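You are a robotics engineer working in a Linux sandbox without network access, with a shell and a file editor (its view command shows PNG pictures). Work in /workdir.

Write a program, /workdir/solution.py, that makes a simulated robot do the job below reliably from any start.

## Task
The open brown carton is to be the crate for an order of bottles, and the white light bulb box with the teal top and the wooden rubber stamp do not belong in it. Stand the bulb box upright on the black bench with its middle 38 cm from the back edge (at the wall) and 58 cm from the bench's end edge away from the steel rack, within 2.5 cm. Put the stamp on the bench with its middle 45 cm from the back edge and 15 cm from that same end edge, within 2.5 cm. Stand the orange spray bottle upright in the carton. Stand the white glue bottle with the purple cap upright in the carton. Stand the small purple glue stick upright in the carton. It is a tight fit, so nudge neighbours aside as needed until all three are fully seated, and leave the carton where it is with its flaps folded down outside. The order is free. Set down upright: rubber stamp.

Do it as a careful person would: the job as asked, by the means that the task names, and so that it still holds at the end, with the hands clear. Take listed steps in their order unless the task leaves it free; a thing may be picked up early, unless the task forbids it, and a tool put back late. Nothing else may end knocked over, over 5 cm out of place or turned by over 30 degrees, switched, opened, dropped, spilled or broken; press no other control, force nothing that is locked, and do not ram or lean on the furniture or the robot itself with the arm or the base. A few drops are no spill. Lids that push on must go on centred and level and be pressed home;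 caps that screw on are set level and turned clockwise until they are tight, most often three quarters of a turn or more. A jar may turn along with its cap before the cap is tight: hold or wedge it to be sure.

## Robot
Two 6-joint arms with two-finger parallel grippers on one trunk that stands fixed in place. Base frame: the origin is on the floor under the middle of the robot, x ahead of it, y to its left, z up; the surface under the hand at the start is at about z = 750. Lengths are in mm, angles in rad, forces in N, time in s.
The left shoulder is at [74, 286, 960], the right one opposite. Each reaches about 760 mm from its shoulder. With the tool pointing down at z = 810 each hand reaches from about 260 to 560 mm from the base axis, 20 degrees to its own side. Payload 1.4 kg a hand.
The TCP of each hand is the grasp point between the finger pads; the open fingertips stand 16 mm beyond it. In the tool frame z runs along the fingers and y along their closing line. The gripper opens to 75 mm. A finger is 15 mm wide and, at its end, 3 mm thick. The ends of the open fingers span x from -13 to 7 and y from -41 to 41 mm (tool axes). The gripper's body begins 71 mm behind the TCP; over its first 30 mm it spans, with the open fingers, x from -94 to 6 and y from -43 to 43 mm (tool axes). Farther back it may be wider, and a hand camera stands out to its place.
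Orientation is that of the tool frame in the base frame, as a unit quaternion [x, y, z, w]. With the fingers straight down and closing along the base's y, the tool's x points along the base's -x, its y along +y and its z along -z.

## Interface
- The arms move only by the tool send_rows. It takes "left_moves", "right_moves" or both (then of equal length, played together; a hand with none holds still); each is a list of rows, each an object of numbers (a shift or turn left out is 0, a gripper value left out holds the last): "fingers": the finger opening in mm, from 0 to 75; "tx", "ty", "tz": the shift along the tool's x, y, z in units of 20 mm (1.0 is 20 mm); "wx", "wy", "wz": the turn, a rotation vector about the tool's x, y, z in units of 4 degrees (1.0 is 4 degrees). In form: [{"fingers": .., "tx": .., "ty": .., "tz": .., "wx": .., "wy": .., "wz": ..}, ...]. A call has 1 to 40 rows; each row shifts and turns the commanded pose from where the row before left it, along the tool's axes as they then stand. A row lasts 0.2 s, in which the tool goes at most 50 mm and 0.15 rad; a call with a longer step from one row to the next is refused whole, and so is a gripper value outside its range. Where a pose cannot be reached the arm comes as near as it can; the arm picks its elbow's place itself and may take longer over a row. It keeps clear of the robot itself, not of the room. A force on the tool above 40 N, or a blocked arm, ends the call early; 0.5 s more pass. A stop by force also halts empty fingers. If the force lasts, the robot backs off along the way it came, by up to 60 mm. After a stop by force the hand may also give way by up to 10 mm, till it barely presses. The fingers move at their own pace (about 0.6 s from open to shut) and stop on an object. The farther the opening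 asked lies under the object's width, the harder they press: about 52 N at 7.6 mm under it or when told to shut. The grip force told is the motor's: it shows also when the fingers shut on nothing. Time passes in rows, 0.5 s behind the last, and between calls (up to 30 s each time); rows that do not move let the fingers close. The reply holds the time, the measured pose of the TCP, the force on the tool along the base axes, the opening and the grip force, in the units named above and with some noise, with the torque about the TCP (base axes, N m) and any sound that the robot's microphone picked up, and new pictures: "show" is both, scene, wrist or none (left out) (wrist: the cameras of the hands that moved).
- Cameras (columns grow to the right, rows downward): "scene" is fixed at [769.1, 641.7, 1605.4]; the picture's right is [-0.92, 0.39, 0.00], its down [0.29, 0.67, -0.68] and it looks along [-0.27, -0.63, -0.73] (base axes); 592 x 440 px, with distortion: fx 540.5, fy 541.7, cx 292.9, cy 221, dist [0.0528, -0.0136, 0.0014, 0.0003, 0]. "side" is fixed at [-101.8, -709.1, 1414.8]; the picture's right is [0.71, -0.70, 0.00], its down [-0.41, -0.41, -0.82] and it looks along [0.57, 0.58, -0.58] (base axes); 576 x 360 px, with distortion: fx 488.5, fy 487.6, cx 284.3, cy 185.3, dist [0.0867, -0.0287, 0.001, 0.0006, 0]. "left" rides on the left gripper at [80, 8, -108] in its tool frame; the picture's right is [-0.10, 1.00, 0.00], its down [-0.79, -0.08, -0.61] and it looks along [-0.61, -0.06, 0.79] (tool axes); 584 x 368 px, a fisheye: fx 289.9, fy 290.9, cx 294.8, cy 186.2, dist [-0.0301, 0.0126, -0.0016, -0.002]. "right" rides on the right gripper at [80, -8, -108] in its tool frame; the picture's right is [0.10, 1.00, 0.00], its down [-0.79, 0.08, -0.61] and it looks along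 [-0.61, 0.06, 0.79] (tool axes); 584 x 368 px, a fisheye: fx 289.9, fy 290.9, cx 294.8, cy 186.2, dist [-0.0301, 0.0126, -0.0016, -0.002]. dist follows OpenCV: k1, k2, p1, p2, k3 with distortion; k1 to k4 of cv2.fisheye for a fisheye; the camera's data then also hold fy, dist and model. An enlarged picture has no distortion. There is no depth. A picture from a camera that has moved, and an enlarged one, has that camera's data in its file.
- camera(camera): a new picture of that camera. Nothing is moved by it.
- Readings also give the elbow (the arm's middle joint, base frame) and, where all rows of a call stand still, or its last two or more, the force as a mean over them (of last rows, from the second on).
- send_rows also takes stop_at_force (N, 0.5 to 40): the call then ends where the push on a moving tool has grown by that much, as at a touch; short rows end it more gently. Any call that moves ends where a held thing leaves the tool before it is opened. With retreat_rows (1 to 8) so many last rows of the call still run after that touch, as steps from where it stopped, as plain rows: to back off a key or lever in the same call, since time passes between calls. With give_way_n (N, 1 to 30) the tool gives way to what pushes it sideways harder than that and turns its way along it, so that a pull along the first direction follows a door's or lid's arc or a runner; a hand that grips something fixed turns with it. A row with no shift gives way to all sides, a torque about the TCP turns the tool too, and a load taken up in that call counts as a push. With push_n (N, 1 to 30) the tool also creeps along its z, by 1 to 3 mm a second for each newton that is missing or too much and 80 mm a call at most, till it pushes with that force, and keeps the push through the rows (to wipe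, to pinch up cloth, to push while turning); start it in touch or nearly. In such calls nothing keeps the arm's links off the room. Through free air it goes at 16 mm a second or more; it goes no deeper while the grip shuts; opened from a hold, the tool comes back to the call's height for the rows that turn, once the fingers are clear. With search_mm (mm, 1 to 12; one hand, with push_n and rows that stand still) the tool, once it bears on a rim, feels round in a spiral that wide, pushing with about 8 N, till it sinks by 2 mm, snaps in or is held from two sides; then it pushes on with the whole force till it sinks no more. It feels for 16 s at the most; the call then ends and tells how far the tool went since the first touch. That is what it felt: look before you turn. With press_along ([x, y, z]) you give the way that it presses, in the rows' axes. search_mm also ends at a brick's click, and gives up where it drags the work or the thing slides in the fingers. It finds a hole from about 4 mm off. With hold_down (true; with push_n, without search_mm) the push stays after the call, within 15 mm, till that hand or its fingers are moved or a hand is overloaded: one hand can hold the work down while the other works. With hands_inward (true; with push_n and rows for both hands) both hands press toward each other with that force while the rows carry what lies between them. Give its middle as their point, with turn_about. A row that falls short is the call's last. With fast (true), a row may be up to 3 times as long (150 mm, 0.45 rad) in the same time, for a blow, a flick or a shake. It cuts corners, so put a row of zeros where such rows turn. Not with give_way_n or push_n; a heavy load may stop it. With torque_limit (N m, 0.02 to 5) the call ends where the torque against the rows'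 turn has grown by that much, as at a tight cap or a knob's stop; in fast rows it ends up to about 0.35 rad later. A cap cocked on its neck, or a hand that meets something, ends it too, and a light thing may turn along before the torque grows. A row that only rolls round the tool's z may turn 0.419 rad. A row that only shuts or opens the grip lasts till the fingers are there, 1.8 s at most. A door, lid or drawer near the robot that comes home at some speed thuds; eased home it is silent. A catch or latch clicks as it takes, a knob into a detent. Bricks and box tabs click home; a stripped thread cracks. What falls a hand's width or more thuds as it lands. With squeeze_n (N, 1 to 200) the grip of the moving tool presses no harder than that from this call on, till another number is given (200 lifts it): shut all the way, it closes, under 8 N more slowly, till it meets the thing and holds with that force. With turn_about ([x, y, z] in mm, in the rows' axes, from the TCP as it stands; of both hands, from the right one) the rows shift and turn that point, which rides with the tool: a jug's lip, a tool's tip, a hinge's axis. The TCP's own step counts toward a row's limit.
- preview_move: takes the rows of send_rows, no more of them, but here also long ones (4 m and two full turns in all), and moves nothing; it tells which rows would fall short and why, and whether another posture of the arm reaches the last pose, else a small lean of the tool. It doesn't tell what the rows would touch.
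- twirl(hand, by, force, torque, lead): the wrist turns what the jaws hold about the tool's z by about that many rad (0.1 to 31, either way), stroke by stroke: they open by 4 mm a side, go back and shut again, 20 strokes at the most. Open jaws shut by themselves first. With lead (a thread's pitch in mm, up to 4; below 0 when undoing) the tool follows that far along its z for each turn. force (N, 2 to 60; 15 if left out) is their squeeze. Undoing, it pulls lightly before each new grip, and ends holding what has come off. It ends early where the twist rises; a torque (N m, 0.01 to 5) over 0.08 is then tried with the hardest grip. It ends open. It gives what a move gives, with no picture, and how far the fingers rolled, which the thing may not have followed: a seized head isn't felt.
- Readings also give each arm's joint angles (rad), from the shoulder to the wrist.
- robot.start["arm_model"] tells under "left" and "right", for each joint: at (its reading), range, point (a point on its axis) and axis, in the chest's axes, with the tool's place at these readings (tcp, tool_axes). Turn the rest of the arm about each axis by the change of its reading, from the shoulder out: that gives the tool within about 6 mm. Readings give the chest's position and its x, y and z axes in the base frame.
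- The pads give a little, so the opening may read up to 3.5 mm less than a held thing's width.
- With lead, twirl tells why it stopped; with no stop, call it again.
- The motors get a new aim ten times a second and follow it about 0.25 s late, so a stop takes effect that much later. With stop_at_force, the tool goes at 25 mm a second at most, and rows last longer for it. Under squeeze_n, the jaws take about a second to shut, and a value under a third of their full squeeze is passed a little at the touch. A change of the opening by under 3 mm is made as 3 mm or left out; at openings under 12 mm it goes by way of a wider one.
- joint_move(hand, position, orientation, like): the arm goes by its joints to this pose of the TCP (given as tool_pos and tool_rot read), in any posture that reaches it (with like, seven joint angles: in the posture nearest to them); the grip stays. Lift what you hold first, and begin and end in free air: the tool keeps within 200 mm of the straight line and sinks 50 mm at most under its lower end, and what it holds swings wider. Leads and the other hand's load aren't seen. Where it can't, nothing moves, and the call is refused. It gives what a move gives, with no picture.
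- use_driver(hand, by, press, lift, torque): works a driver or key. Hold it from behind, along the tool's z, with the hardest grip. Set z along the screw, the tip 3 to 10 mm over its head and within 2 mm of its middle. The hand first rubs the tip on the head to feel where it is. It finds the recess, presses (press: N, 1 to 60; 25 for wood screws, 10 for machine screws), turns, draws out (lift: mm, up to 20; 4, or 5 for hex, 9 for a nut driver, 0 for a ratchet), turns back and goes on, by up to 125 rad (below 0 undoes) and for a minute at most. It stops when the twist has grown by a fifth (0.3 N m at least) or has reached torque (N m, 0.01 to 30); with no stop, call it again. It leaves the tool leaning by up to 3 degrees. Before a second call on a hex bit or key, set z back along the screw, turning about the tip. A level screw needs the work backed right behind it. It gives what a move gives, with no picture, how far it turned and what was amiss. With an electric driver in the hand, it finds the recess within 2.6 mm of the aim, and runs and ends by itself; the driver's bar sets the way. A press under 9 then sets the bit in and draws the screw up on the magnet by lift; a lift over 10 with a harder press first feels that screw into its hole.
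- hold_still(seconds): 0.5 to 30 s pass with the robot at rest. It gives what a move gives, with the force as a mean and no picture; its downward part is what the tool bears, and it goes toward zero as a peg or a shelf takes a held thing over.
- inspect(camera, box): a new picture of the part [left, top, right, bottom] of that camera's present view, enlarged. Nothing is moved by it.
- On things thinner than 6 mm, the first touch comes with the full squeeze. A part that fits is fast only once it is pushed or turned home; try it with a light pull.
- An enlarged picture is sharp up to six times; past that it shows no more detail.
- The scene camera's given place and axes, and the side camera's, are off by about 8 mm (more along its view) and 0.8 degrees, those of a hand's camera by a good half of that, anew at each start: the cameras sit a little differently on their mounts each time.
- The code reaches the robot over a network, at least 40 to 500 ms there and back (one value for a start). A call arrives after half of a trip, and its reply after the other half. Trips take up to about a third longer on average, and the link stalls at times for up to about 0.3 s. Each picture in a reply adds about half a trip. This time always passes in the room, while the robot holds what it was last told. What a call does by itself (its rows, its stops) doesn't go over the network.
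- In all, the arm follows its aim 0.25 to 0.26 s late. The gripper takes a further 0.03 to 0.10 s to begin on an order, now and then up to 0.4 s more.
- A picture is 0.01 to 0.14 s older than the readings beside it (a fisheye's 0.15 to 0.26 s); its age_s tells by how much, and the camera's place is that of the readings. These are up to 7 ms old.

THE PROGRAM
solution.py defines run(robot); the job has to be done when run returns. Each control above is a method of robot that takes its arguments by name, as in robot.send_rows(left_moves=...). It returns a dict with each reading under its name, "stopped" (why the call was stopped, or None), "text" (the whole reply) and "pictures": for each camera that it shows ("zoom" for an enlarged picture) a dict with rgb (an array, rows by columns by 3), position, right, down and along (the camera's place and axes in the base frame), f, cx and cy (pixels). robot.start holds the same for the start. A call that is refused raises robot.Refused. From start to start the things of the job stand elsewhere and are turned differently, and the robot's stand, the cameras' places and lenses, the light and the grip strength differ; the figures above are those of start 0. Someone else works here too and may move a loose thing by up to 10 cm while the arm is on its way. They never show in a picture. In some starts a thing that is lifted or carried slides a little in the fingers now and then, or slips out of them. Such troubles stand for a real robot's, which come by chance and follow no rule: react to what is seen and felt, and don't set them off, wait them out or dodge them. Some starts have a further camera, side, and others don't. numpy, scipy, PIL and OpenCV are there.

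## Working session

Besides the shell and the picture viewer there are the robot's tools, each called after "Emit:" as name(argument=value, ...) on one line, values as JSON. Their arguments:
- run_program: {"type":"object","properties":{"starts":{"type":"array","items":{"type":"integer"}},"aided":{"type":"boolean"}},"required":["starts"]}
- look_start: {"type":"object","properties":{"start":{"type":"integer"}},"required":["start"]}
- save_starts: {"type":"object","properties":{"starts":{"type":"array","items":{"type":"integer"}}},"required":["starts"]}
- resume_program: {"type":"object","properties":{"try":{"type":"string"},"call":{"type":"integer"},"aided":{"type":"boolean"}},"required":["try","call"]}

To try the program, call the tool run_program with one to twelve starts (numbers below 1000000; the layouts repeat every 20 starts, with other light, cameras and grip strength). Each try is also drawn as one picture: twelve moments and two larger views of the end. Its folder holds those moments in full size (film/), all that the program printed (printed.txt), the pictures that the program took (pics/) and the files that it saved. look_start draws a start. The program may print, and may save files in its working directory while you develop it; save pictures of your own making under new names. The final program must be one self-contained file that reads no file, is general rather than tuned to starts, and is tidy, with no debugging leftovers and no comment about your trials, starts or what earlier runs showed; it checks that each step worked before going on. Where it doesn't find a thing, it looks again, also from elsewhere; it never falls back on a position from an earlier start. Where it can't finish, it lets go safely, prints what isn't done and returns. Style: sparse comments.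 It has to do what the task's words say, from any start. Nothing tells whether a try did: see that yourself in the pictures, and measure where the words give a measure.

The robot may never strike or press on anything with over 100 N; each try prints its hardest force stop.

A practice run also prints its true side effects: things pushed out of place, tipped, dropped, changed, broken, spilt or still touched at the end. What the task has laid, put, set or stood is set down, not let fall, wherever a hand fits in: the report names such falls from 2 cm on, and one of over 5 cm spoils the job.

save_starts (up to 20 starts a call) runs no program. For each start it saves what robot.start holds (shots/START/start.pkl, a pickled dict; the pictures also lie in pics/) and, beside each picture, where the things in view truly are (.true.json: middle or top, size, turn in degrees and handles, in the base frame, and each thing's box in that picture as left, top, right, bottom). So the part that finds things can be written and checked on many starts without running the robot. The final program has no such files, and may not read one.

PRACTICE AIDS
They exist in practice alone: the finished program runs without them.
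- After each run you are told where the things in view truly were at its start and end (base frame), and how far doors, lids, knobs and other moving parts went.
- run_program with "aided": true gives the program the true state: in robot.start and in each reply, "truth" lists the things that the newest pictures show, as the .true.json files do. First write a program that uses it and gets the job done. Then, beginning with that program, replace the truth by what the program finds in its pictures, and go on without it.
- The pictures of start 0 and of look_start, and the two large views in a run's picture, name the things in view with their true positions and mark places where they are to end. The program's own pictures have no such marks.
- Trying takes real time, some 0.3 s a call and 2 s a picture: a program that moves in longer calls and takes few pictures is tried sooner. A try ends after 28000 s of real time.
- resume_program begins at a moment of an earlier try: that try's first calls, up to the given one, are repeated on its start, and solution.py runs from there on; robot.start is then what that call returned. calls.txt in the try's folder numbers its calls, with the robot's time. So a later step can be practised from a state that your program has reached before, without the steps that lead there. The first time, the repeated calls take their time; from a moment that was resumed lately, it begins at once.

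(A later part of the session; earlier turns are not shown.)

```bash
cd /workdir && cat parts/2_shapes.py | sed -n 1,160p; sed -n 183,200p parts/2_shapes.py; cat parts/3_vision.py
```

```text
# ---------------------------------------------------------------- solid models

CARD, ORANGE, WHITE, PURPLE, TEAL, WOOD, PLAIN, NOTHING = range(8)
FAR = 40.0


class Part:
    """A convex solid of one colour."""

    def __init__(self, colour, corners):
        corners = np.array(corners, float)
        hull = ConvexHull(corners)
        self.colour = colour
        self.corners = corners[hull.vertices]
        self.triangles = corners[hull.simplices]
        self.planes = np.unique(hull.equations.round(4), axis=0)
        self.centre = (corners.min(0) + corners.max(0)) / 2
        self.radius = norm(corners - self.centre).max()

    def distance(self, points):
        planes = self.planes.astype(points.dtype)
        return (points @ planes[:, :3].T + planes[:, 3]).max(-1)


class Solid:
    """A union of convex parts."""

    CELL = 2.0

    def __init__(self, *parts):
        self.parts = parts
        self.corners = np.vstack([part.corners for part in parts])
        self.low, self.high = self.corners.min(0), self.corners.max(0)
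        self.centre = (self.low + self.high) / 2
        self.field = None

    @lru_cache(maxsize=None)
    def skin(self, spacing):
        """Points all over the surface."""
        found = []
        for triangle in np.vstack([part.triangles for part in self.parts]):
            count = int(2 * norm(triangle - np.roll(triangle, 1, 0)).max() / spacing) + 1
            a, b = combinations(*[np.linspace(0, 1, count + 1)] * 2)
            found.append(np.stack([a, b, 1 - a - b], 1)[a + b < 1.001] @ triangle)
        points = np.vstack(found)
        points = points[np.min([part.distance(points) for part in self.parts], 0) > -0.5]
        points = points[np.argsort(-norm(points - self.centre), kind="stable")]
        return points[np.unique((points // spacing).astype(int), axis=0, return_index=True)[1]]

    def distance(self, points):
        """Signed distance from the surface, up to FAR."""
        if len(self.parts) == 1 and len(self.parts[0].planes) <= 6:
            return np.minimum(self.parts[0].distance(points), FAR)
        if self.field is None:
            axes = [np.arange(a - FAR, b + FAR + self.CELL, self.CELL, dtype=np.float32)
                    for a, b in zip(self.low, self.high)]
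            layers = np.stack(np.meshgrid(*axes, indexing="ij"), -1)
            self.field = np.minimum([np.min([part.distance(layer) for part in self.parts], 0)
                                     for layer in layers], FAR)
        cells = np.rint((points - self.low + FAR) / self.CELL).astype(np.int32)
        inside = ((cells >= 0) & (cells < self.field.shape)).all(-1)
        distance = np.full(inside.shape, FAR)
        distance[inside] = self.field[tuple(cells[inside].T)]
        return distance


def block(xs, ys, zs):
    return list(itertools.product(xs, ys, zs))


def ring(z, half_x, half_y=None, power=2.0):
    angle = np.arange(24) * 15 * DEG
    cos, sin = np.cos(angle), np.sin(angle)
    scale = (abs(cos) ** power + abs(sin) ** power) ** (-1 / power)
    return np.stack([half_x * cos * scale, (half_y or half_x) * sin * scale, np.full(24, z)], 1)


def loft(*rings):
    return np.vstack([ring(*sizes) for sizes in rings])


def slab(half_y, *outline):
    return [(x, y, z) for x, z in outline for y in (-half_y, half_y)]


def label(xs, ys, *rings):
    """A printed stretch of a bottle's wall, whose colour tells nothing."""
    return Part(PLAIN, np.clip(loft(*rings), [xs[0], ys[0], 0], [xs[1], ys[1], np.inf]))


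def carton_parts():
    yield Part(CARD, block((-87.5, 87.5), (-52.5, 52.5), (0, 3)))
    for s in (-1, 1):
        yield Part(CARD, block((-87.5, 87.5), (49.5 * s, 52.7 * s), (0, 121.5)))
        yield Part(CARD, block((84.5 * s, 87.6 * s), (-52.5, 52.5), (0, 118.5)))
        yield Part(CARD, [(x, y * s, z) for x in (-86, 86)
                          for y, z in ((50.6, 120.8), (53.1, 121.3), (63.4, 71.5), (65.9, 72))])
        yield Part(CARD, [(x * s, y, z) for y in (-48.2, 48.2)
                          for x, z in ((85.4, 118), (87.9, 118.4), (98.4, 68), (100.9, 68.6))])


KNOB_Z, KNOB_RADIUS = 62.0, 15.8
SOLIDS = {
    "carton": Solid(*carton_parts()),
    "box": Solid(Part(TEAL, block((-30.2, 30.2), (-30.2, 30.2), (0, 20.5))),
                 Part(WHITE, block((-30.2, 30.2), (-30.2, 30.2), (20.5, 109.5))),
                 Part(TEAL, block((-27.5, 27.5), (-27.5, 27.5), (108, 109.8)))),
    "stamp": Solid(Part(WOOD, loft((47, 11.5), *[(KNOB_Z + KNOB_RADIUS * np.sin(a), KNOB_RADIUS * np.cos(a))
                                                 for a in np.arange(-20, 81, 20) * DEG])),
                   Part(WOOD, loft((32, 6.5), (47, 11.5))),
                   Part(WOOD, loft((18, 10), (32, 6.5))),
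                   Part(WOOD, loft((3, 30.3, 14.5, 12), (16.3, 30.3, 14.5, 12), (18, 28.6, 12.8, 12))),
                   Part(PLAIN, block((-28, 28), (-12.5, 12.5), (0, 3)))),
    "stick": Solid(Part(WHITE, loft((0, 12.3), (59, 12.3))),
                   Part(PURPLE, loft((59, 12.5), (94.3, 12.5), (96.5, 9.8)))),
    "glue": Solid(Part(WHITE, loft((0, 30.5, 19.3, 2.7), (5, 33.2, 21.2, 2.7), (95.5, 33.2, 21.2, 2.7),
                                   (106.5, 27.3, 18, 2.5), (133, 10))),
                  label((-31, 31), (-22, 22), (12, 33.4, 21.4, 2.7), (88, 33.4, 21.4, 2.7)),
                  Part(PURPLE, loft((132.8, 14.6), (147.6, 14.6))),
                  Part(PURPLE, loft((147.6, 8), (174.5, 3.4)))),
    "spray": Solid(Part(ORANGE, loft((0, 37, 23, 2.6), (4, 41.1, 26.2, 2.6), (79, 41.1, 26.2, 2.6),
                                     (95, 35.3, 22.2, 2.4), (138, 13.5))),
                   label((-33, 33), (0, 27), (11, 41.3, 26.4, 2.6), (61, 41.3, 26.4, 2.6)),
                   Part(ORANGE, loft((135, 13.5), (164, 13.5))),
                   Part(ORANGE, loft((162.7, 16.4), (180, 16.4))),
                   Part(ORANGE, loft((180, 10.7), (198, 10.7))),
                   Part(WHITE, slab(11.6, (-44.4, 205), (-44.4, 221.5), (-41, 224), (17.5, 223),
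                                    (30.4, 215.6), (33, 207.6), (14.4, 193.5), (-10, 193.5))),
                   Part(WHITE, slab(11.6, (14.4, 193.5), (33, 207.6), (39, 185), (33.2, 181.4))),
                   Part(ORANGE, block((-57.3, -44.4), (-7.5, 7.5), (206.4, 221.4))),
                   Part(ORANGE, slab(6.2, (-39.5, 202), (-30.7, 200), (-39.3, 177), (-46.6, 175))),
                   Part(ORANGE, slab(6.2, (-39.3, 177), (-46.6, 175), (-43.5, 155.7), (-38.6, 155.7)))),
}
CARTON_FILLED = Solid(Part(PLAIN, SOLIDS["carton"].corners))
CARTON_INSIDE = np.array([84.5, 49.5])
CARTON_FLOOR, CARTON_RIM = 3.2, 121.5


@dataclass
class Thing:
    label: str
    colour: int
    period: int  # degrees of turn after which it looks the same
    sides: int = 180  # degrees from one side that it can lie on to the next
    weight: float = 0.0
    balance_z: float = 0.0
    squeeze: float = 200.0


THINGS = {
    "carton": Thing("carton", CARD, 180),
    "box": Thing("bulb box", TEAL, 90, 90, 0.5, 55, squeeze=25),
    "stamp": Thing("rubber stamp", WOOD, 180, 180, 0.5, 30),
    "stick": Thing("glue stick", PURPLE, 1, 15, 0.3, 48, squeeze=35),
    "glue": Thing("glue bottle", PURPLE, 180, 180, 2.8, 60),
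    "spray": Thing("spray bottle", ORANGE, 360, 180, 5.4, 70),
}


def finger_parts(side):

# The bench's frame: the origin is the corner between the back edge and the free end edge.
BENCH_DEPTH = 800.0
RACK = Solid(Part(PLAIN, block((-350, 0), (-1500, -790), (0, 1000))))
WALL = Solid(Part(PLAIN, block((0, 100), (-2000, 1000), (0, 1500))))
GOALS = {"box": shift(-380, -580), "stamp": shift(-450, -150)}
ELBOW_ROOM = Solid(Part(PLAIN, loft((0, 75), (100, 75))))
BOTTLES = ("stick", "glue", "spray")


# ---------------------------------------------------------------- pictures

def grey_gains(rgb):
    """Channel gains that make the picture's commonest near-grey neutral."""
    pixels = cv2.blur(rgb, (5, 5)).astype(np.float32)[::3, ::3].reshape(-1, 3)
    logs = np.log(pixels[(pixels.mean(1) > 20) & (pixels.max(1) < 245)] + 2)
    logs -= logs.mean(1, keepdims=True)
    cast = np.zeros(3)
    for radius in (0.25, 0.15, 0.08, 0.05, 0.05):
        near = norm(logs - cast) < radius
        if near.sum() > 20:
            cast = logs[near].mean(0)
    return np.exp(-cast).astype(np.float32)


def tints(pixels):
    logs = np.log(pixels + 6)
    return logs[..., 0] - logs[..., 1], logs[..., 1] - logs[..., 2], pixels.mean(-1)


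def likeness(pixels, colour):
    """How well pixels agree with a model colour, from 0 to 1."""
    red, yellow, light = tints(pixels)
    if colour == CARD:
        return (expit((red - 0.08) / 0.03) * expit((0.55 - red) / 0.06)
                * expit((yellow - 0.15) / 0.05) * expit((1.0 - yellow) / 0.15))
    if colour == ORANGE:
        return expit((red - 0.2) / 0.04) * expit((yellow - 0.7) / 0.15) * expit((light - 18) / 4)
    if colour == WHITE:
        return expit((0.38 - np.hypot(red, yellow)) / 0.05) * expit((light - 28) / 6)
    if colour == PURPLE:
        return expit((red - 0.12) / 0.05) * expit((-yellow - 0.3) / 0.07)
    if colour == TEAL:
        return expit((-red - 0.2) / 0.04) * expit((0.12 - yellow) / 0.04)
    return (expit((red - 0.2) / 0.03) * expit((0.6 - red) / 0.05)
            * expit((yellow - 0.2) / 0.05) * expit((0.95 - yellow) / 0.08))


def cast_rays(bodies, rays):
    """Depth, colour and body of the first hit; the bodies are (solid, pose in the camera)."""
    depth = np.full(len(rays), np.inf)
    colour, owner = np.full(len(rays), NOTHING), np.full(len(rays), -1)
    for index, (solid, pose) in enumerate(bodies):
        eye, local = inverse(pose)[:3, 3], rays @ pose[:3, :3]
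        for part in solid.parts:
            offset = part.centre - eye
            near = np.nonzero(offset @ offset - (local @ offset) ** 2 < part.radius ** 2)[0]
            if not len(near):
                continue
            slope = local[near] @ part.planes[:, :3].T + 1e-12
            reach = -(part.planes[:, :3] @ eye + part.planes[:, 3]) / slope
            enter = np.where(slope < 0, reach, -np.inf).max(1)
            hit = (enter < np.where(slope > 0, reach, np.inf).min(1)) & (enter > 0) & (enter < depth[near])
            near = near[hit]
            depth[near], colour[near], owner[near] = enter[hit], part.colour, index
    return depth, colour, owner


@dataclass
class Outline:
    """Points on a body's visible outline: in its own frame, and in the picture."""
    points: np.ndarray
    pixels: np.ndarray
    normals: np.ndarray
    depth: np.ndarray
    colour: np.ndarray

    def __len__(self):
        return len(self.depth)

    def __getitem__(self, keep):
        return Outline(*[field[keep] for field in vars(self).values()])


class View:
    """One picture, with the arms' readings at that time."""

    def __init__(self, camera, picture, gains, joints, openings):
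        self.camera, self.joints, self.openings = camera, joints, openings
        self.image = picture["rgb"].astype(np.float32) * gains
        self.size = np.array(self.image.shape[1::-1])
        self.focal = np.array([picture["f"], picture.get("fy", picture["f"])])
        self.middle = np.array([picture["cx"], picture["cy"]])
        self.lens, self.dist = picture.get("model"), picture.get("dist")
        self.unsteadiness = np.repeat([0.6, 0.12 * DEG] if camera in SIDES else [0.2, 0.01 * DEG], 3)
        self.pose = None

    def distort(self, flat):
        square = (flat ** 2).sum(-1, keepdims=True)
        if self.lens == "fisheye":
            return flat * np.polyval([*self.dist[::-1], 1], np.minimum(square, 2.3))
        if self.lens == "radial":
            k1, k2, p1, p2, k3 = self.dist
            square = np.minimum(square, 1.0)
            return (flat * (np.polyval([k3, k2, k1, 1], square) + 2 * (flat @ [p2, p1])[..., None])
                    + square * [p2, p1])
        return flat

    def project(self, points):
        if self.lens == "fisheye":
            off = norm(points[..., :2]) + 1e-9
            flat = points[..., :2] * (np.minimum(np.arctan2(off, points[..., Z]), 1.5) / off)[..., None]
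        else:
            flat = points[..., :2] / np.maximum(points[..., Z:], 1e-3)
        return self.distort(flat) * self.focal + self.middle

    def rays(self, pixels):
        flat = wanted = (pixels - self.middle) / self.focal
        for _ in range(4):
            flat = flat + wanted - self.distort(flat)
        if self.lens == "fisheye":
            angle = norm(flat)[:, None] + 1e-9
            return np.hstack([flat * np.sin(angle) / angle, np.cos(angle)])
        return unit(np.hstack([flat, np.ones((len(flat), 1))]))

    def shows(self, pixels):
        inside = ((pixels > 4) & (pixels < self.size - 5)).all(-1)
        return inside & (norm(pixels - self.middle) < self.focal[0]) if self.lens == "fisheye" else inside

    def sample(self, pixels, image=None):
        return cv2.remap(self.image if image is None else image, pixels.astype(np.float32), None,
                         cv2.INTER_LINEAR, borderMode=cv2.BORDER_REPLICATE)

    def silhouette(self, part, pose, spacing):
        corners = apply(pose, part.corners)
        ahead = unit(corners.mean(0))
        if ahead[Z] < 0.2 or (corners @ ahead).min() < 10:
            return None
        right = unit(np.cross([0, 1, 0], ahead))
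        flat = corners @ np.stack([right, np.cross(ahead, right)], 1) / (corners @ ahead)[:, None]
        loop = cv2.convexHull((1000 * flat).astype(np.float32), returnPoints=False)[:, 0]
        loop = np.append(loop, loop[0])
        run = np.append(0, np.cumsum(norm(np.diff(unit(corners[loop]), axis=0)))) * self.focal[0]
        marks = np.arange(spacing / 2, run[-1], spacing)
        edge = np.searchsorted(run, marks) - 1
        along = np.diff(part.corners[loop], axis=0)[edge]
        points = part.corners[loop[edge]] + along * ((marks - run[edge]) / np.diff(run)[edge])[:, None]
        seen = apply(pose, points)
        pixels = self.project(seen)
        tangent = self.project(apply(pose, points + 0.01 * along)) - pixels + 1e-12
        return points, pixels, unit(tangent[:, ::-1] * [1, -1]), norm(seen), np.full(len(seen), part.colour)

    def outline(self, bodies, index):
        """Where that body's colours end in this picture, if the bodies lie as given."""
        solid, pose = bodies[index]
        extent = norm(solid.high - solid.low) * self.focal[0] / norm(apply(pose, solid.centre[None])[0])
        pieces = [self.silhouette(part, pose, np.clip(extent / 40, 2, 9))
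                  for part in solid.parts if part.colour != PLAIN]
        pieces = [piece for piece in pieces if piece is not None]
        if not pieces:
            return []
        line = Outline(*[np.concatenate(field) for field in zip(*pieces)])
        line = line[self.shows(line.pixels)]
        if not len(line):
            return []
        probes = line.pixels + np.array([-1.2, 1.2, 4.0])[:, None, None] * line.normals
        depth, colour, owner = [a.reshape(3, -1) for a in cast_rays(bodies, self.rays(probes.reshape(-1, 2)))]
        own = (owner[0] == index) & (colour[0] == line.colour) & (depth[0] > line.depth - 40)
        behind = (depth[1:] > line.depth - 6).all(0) | ((owner[1] == index) & (line.colour != WHITE))
        return line[own & behind & (colour[1] != line.colour)]

    def edges(self, line, spread):
        """How far along each normal the colour truly ends, and the evidence for it."""
        reach = np.ceil(min(2.2 * np.max(spread), 45)) + 2
        steps = np.arange(-reach, reach + 0.1, 0.5)
        probes = line.pixels[:, None] + steps[:, None] * line.normals[:, None]
        across = line.normals[:, None, ::-1] * [1, -1]
        profile = sum(self.sample(probes + k * across) for k in (-1, 0, 1)) / 3
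        alike = np.zeros(profile.shape[:2])
        for colour in np.unique(line.colour):
            alike[line.colour == colour] = likeness(profile[line.colour == colour], colour)
        drop = profile[:, 2:-6] - profile[:, 6:-2]
        contrast, steps, scale = norm(drop), steps[4:-4], 3 + 0.1 * profile[:, 2:-6].mean(-1)
        by_light = np.isin(line.colour, (WHITE, WOOD))[:, None]
        darker = np.where((line.colour == WOOD)[:, None], contrast, drop.mean(-1))
        ends = np.maximum(1 - alike[:, 8:], by_light * expit(3 * (darker / scale - 1.2)))
        evidence = alike[:, :-8] * ends * contrast / (contrast + 1.7 * scale)
        best = (evidence * np.exp(-0.2 * (steps / np.reshape(spread, (-1, 1))) ** 2)).argmax(1)
        rows = np.arange(len(line))
        window = np.clip(best[:, None] + np.arange(-2, 3), 1, len(steps) - 2)
        peak = window[rows, contrast[rows[:, None], window].argmax(1)]
        before, at, after = (contrast[rows, peak + k] for k in (-1, 0, 1))
        fine = np.clip(0.5 * (before - after) / np.minimum(before - 2 * at + after, -1e-6), -1, 1)
        return steps[peak] + 0.5 * fine, np.clip(evidence[rows, best] / 0.35, 0, 1)

    def patches(self, colour):
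        """Middles and areas of the patches of a colour."""
        mask = (likeness(cv2.blur(self.image, (3, 3)), colour) > 0.5).astype(np.uint8)
        _, _, stats, middles = cv2.connectedComponentsWithStats(mask)
        return middles[1:], stats[1:, cv2.CC_STAT_AREA]

    def match(self, bodies, index, reach):
        """How well a body's colours agree with the picture, and the shift that suits them best."""
        solid, pose = bodies[index]
        corners = self.project(apply(pose, solid.corners))
        if not self.shows(corners).any():
            return np.nan, np.zeros(2)
        step = max(1.0, np.ptp(corners, axis=0).max() / 32)
        pad = int(reach / step) + 1
        axes = [np.arange(low - (pad + 4) * step, high + (pad + 4) * step, step)
                for low, high in zip(corners.min(0), corners.max(0))]
        wide = np.stack(np.meshgrid(*axes), -1)
        grid = wide[pad:-pad, pad:-pad]
        _, colour, owner = [a.reshape(grid.shape[:2])
                            for a in cast_rays(bodies, self.rays(grid.reshape(-1, 2)))]
        seen, shown, scores = self.sample(wide), self.shows(grid), []
        for shade in {part.colour for part in solid.parts} - {PLAIN}:
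            own = ((owner == index) & (colour == shade) & shown).astype(np.float32)
            near, far = (cv2.dilate(own, np.ones((n, n), np.uint8)) for n in (3, 7))
            border = (far - near) * (colour != shade) * ((owner != index) | (colour != PLAIN)) * shown
            if own.sum() > 10 and border.any():
                template = own / own.sum() - border / border.sum()
                scores.append(cv2.matchTemplate(likeness(seen, shade), template, cv2.TM_CCORR))
        if not scores:
            return np.nan, np.zeros(2)
        _, score, _, best = cv2.minMaxLoc((np.mean(scores, 0) + np.min(scores, 0)) / 2)
        return score, (np.array(best) - pad) * step
```

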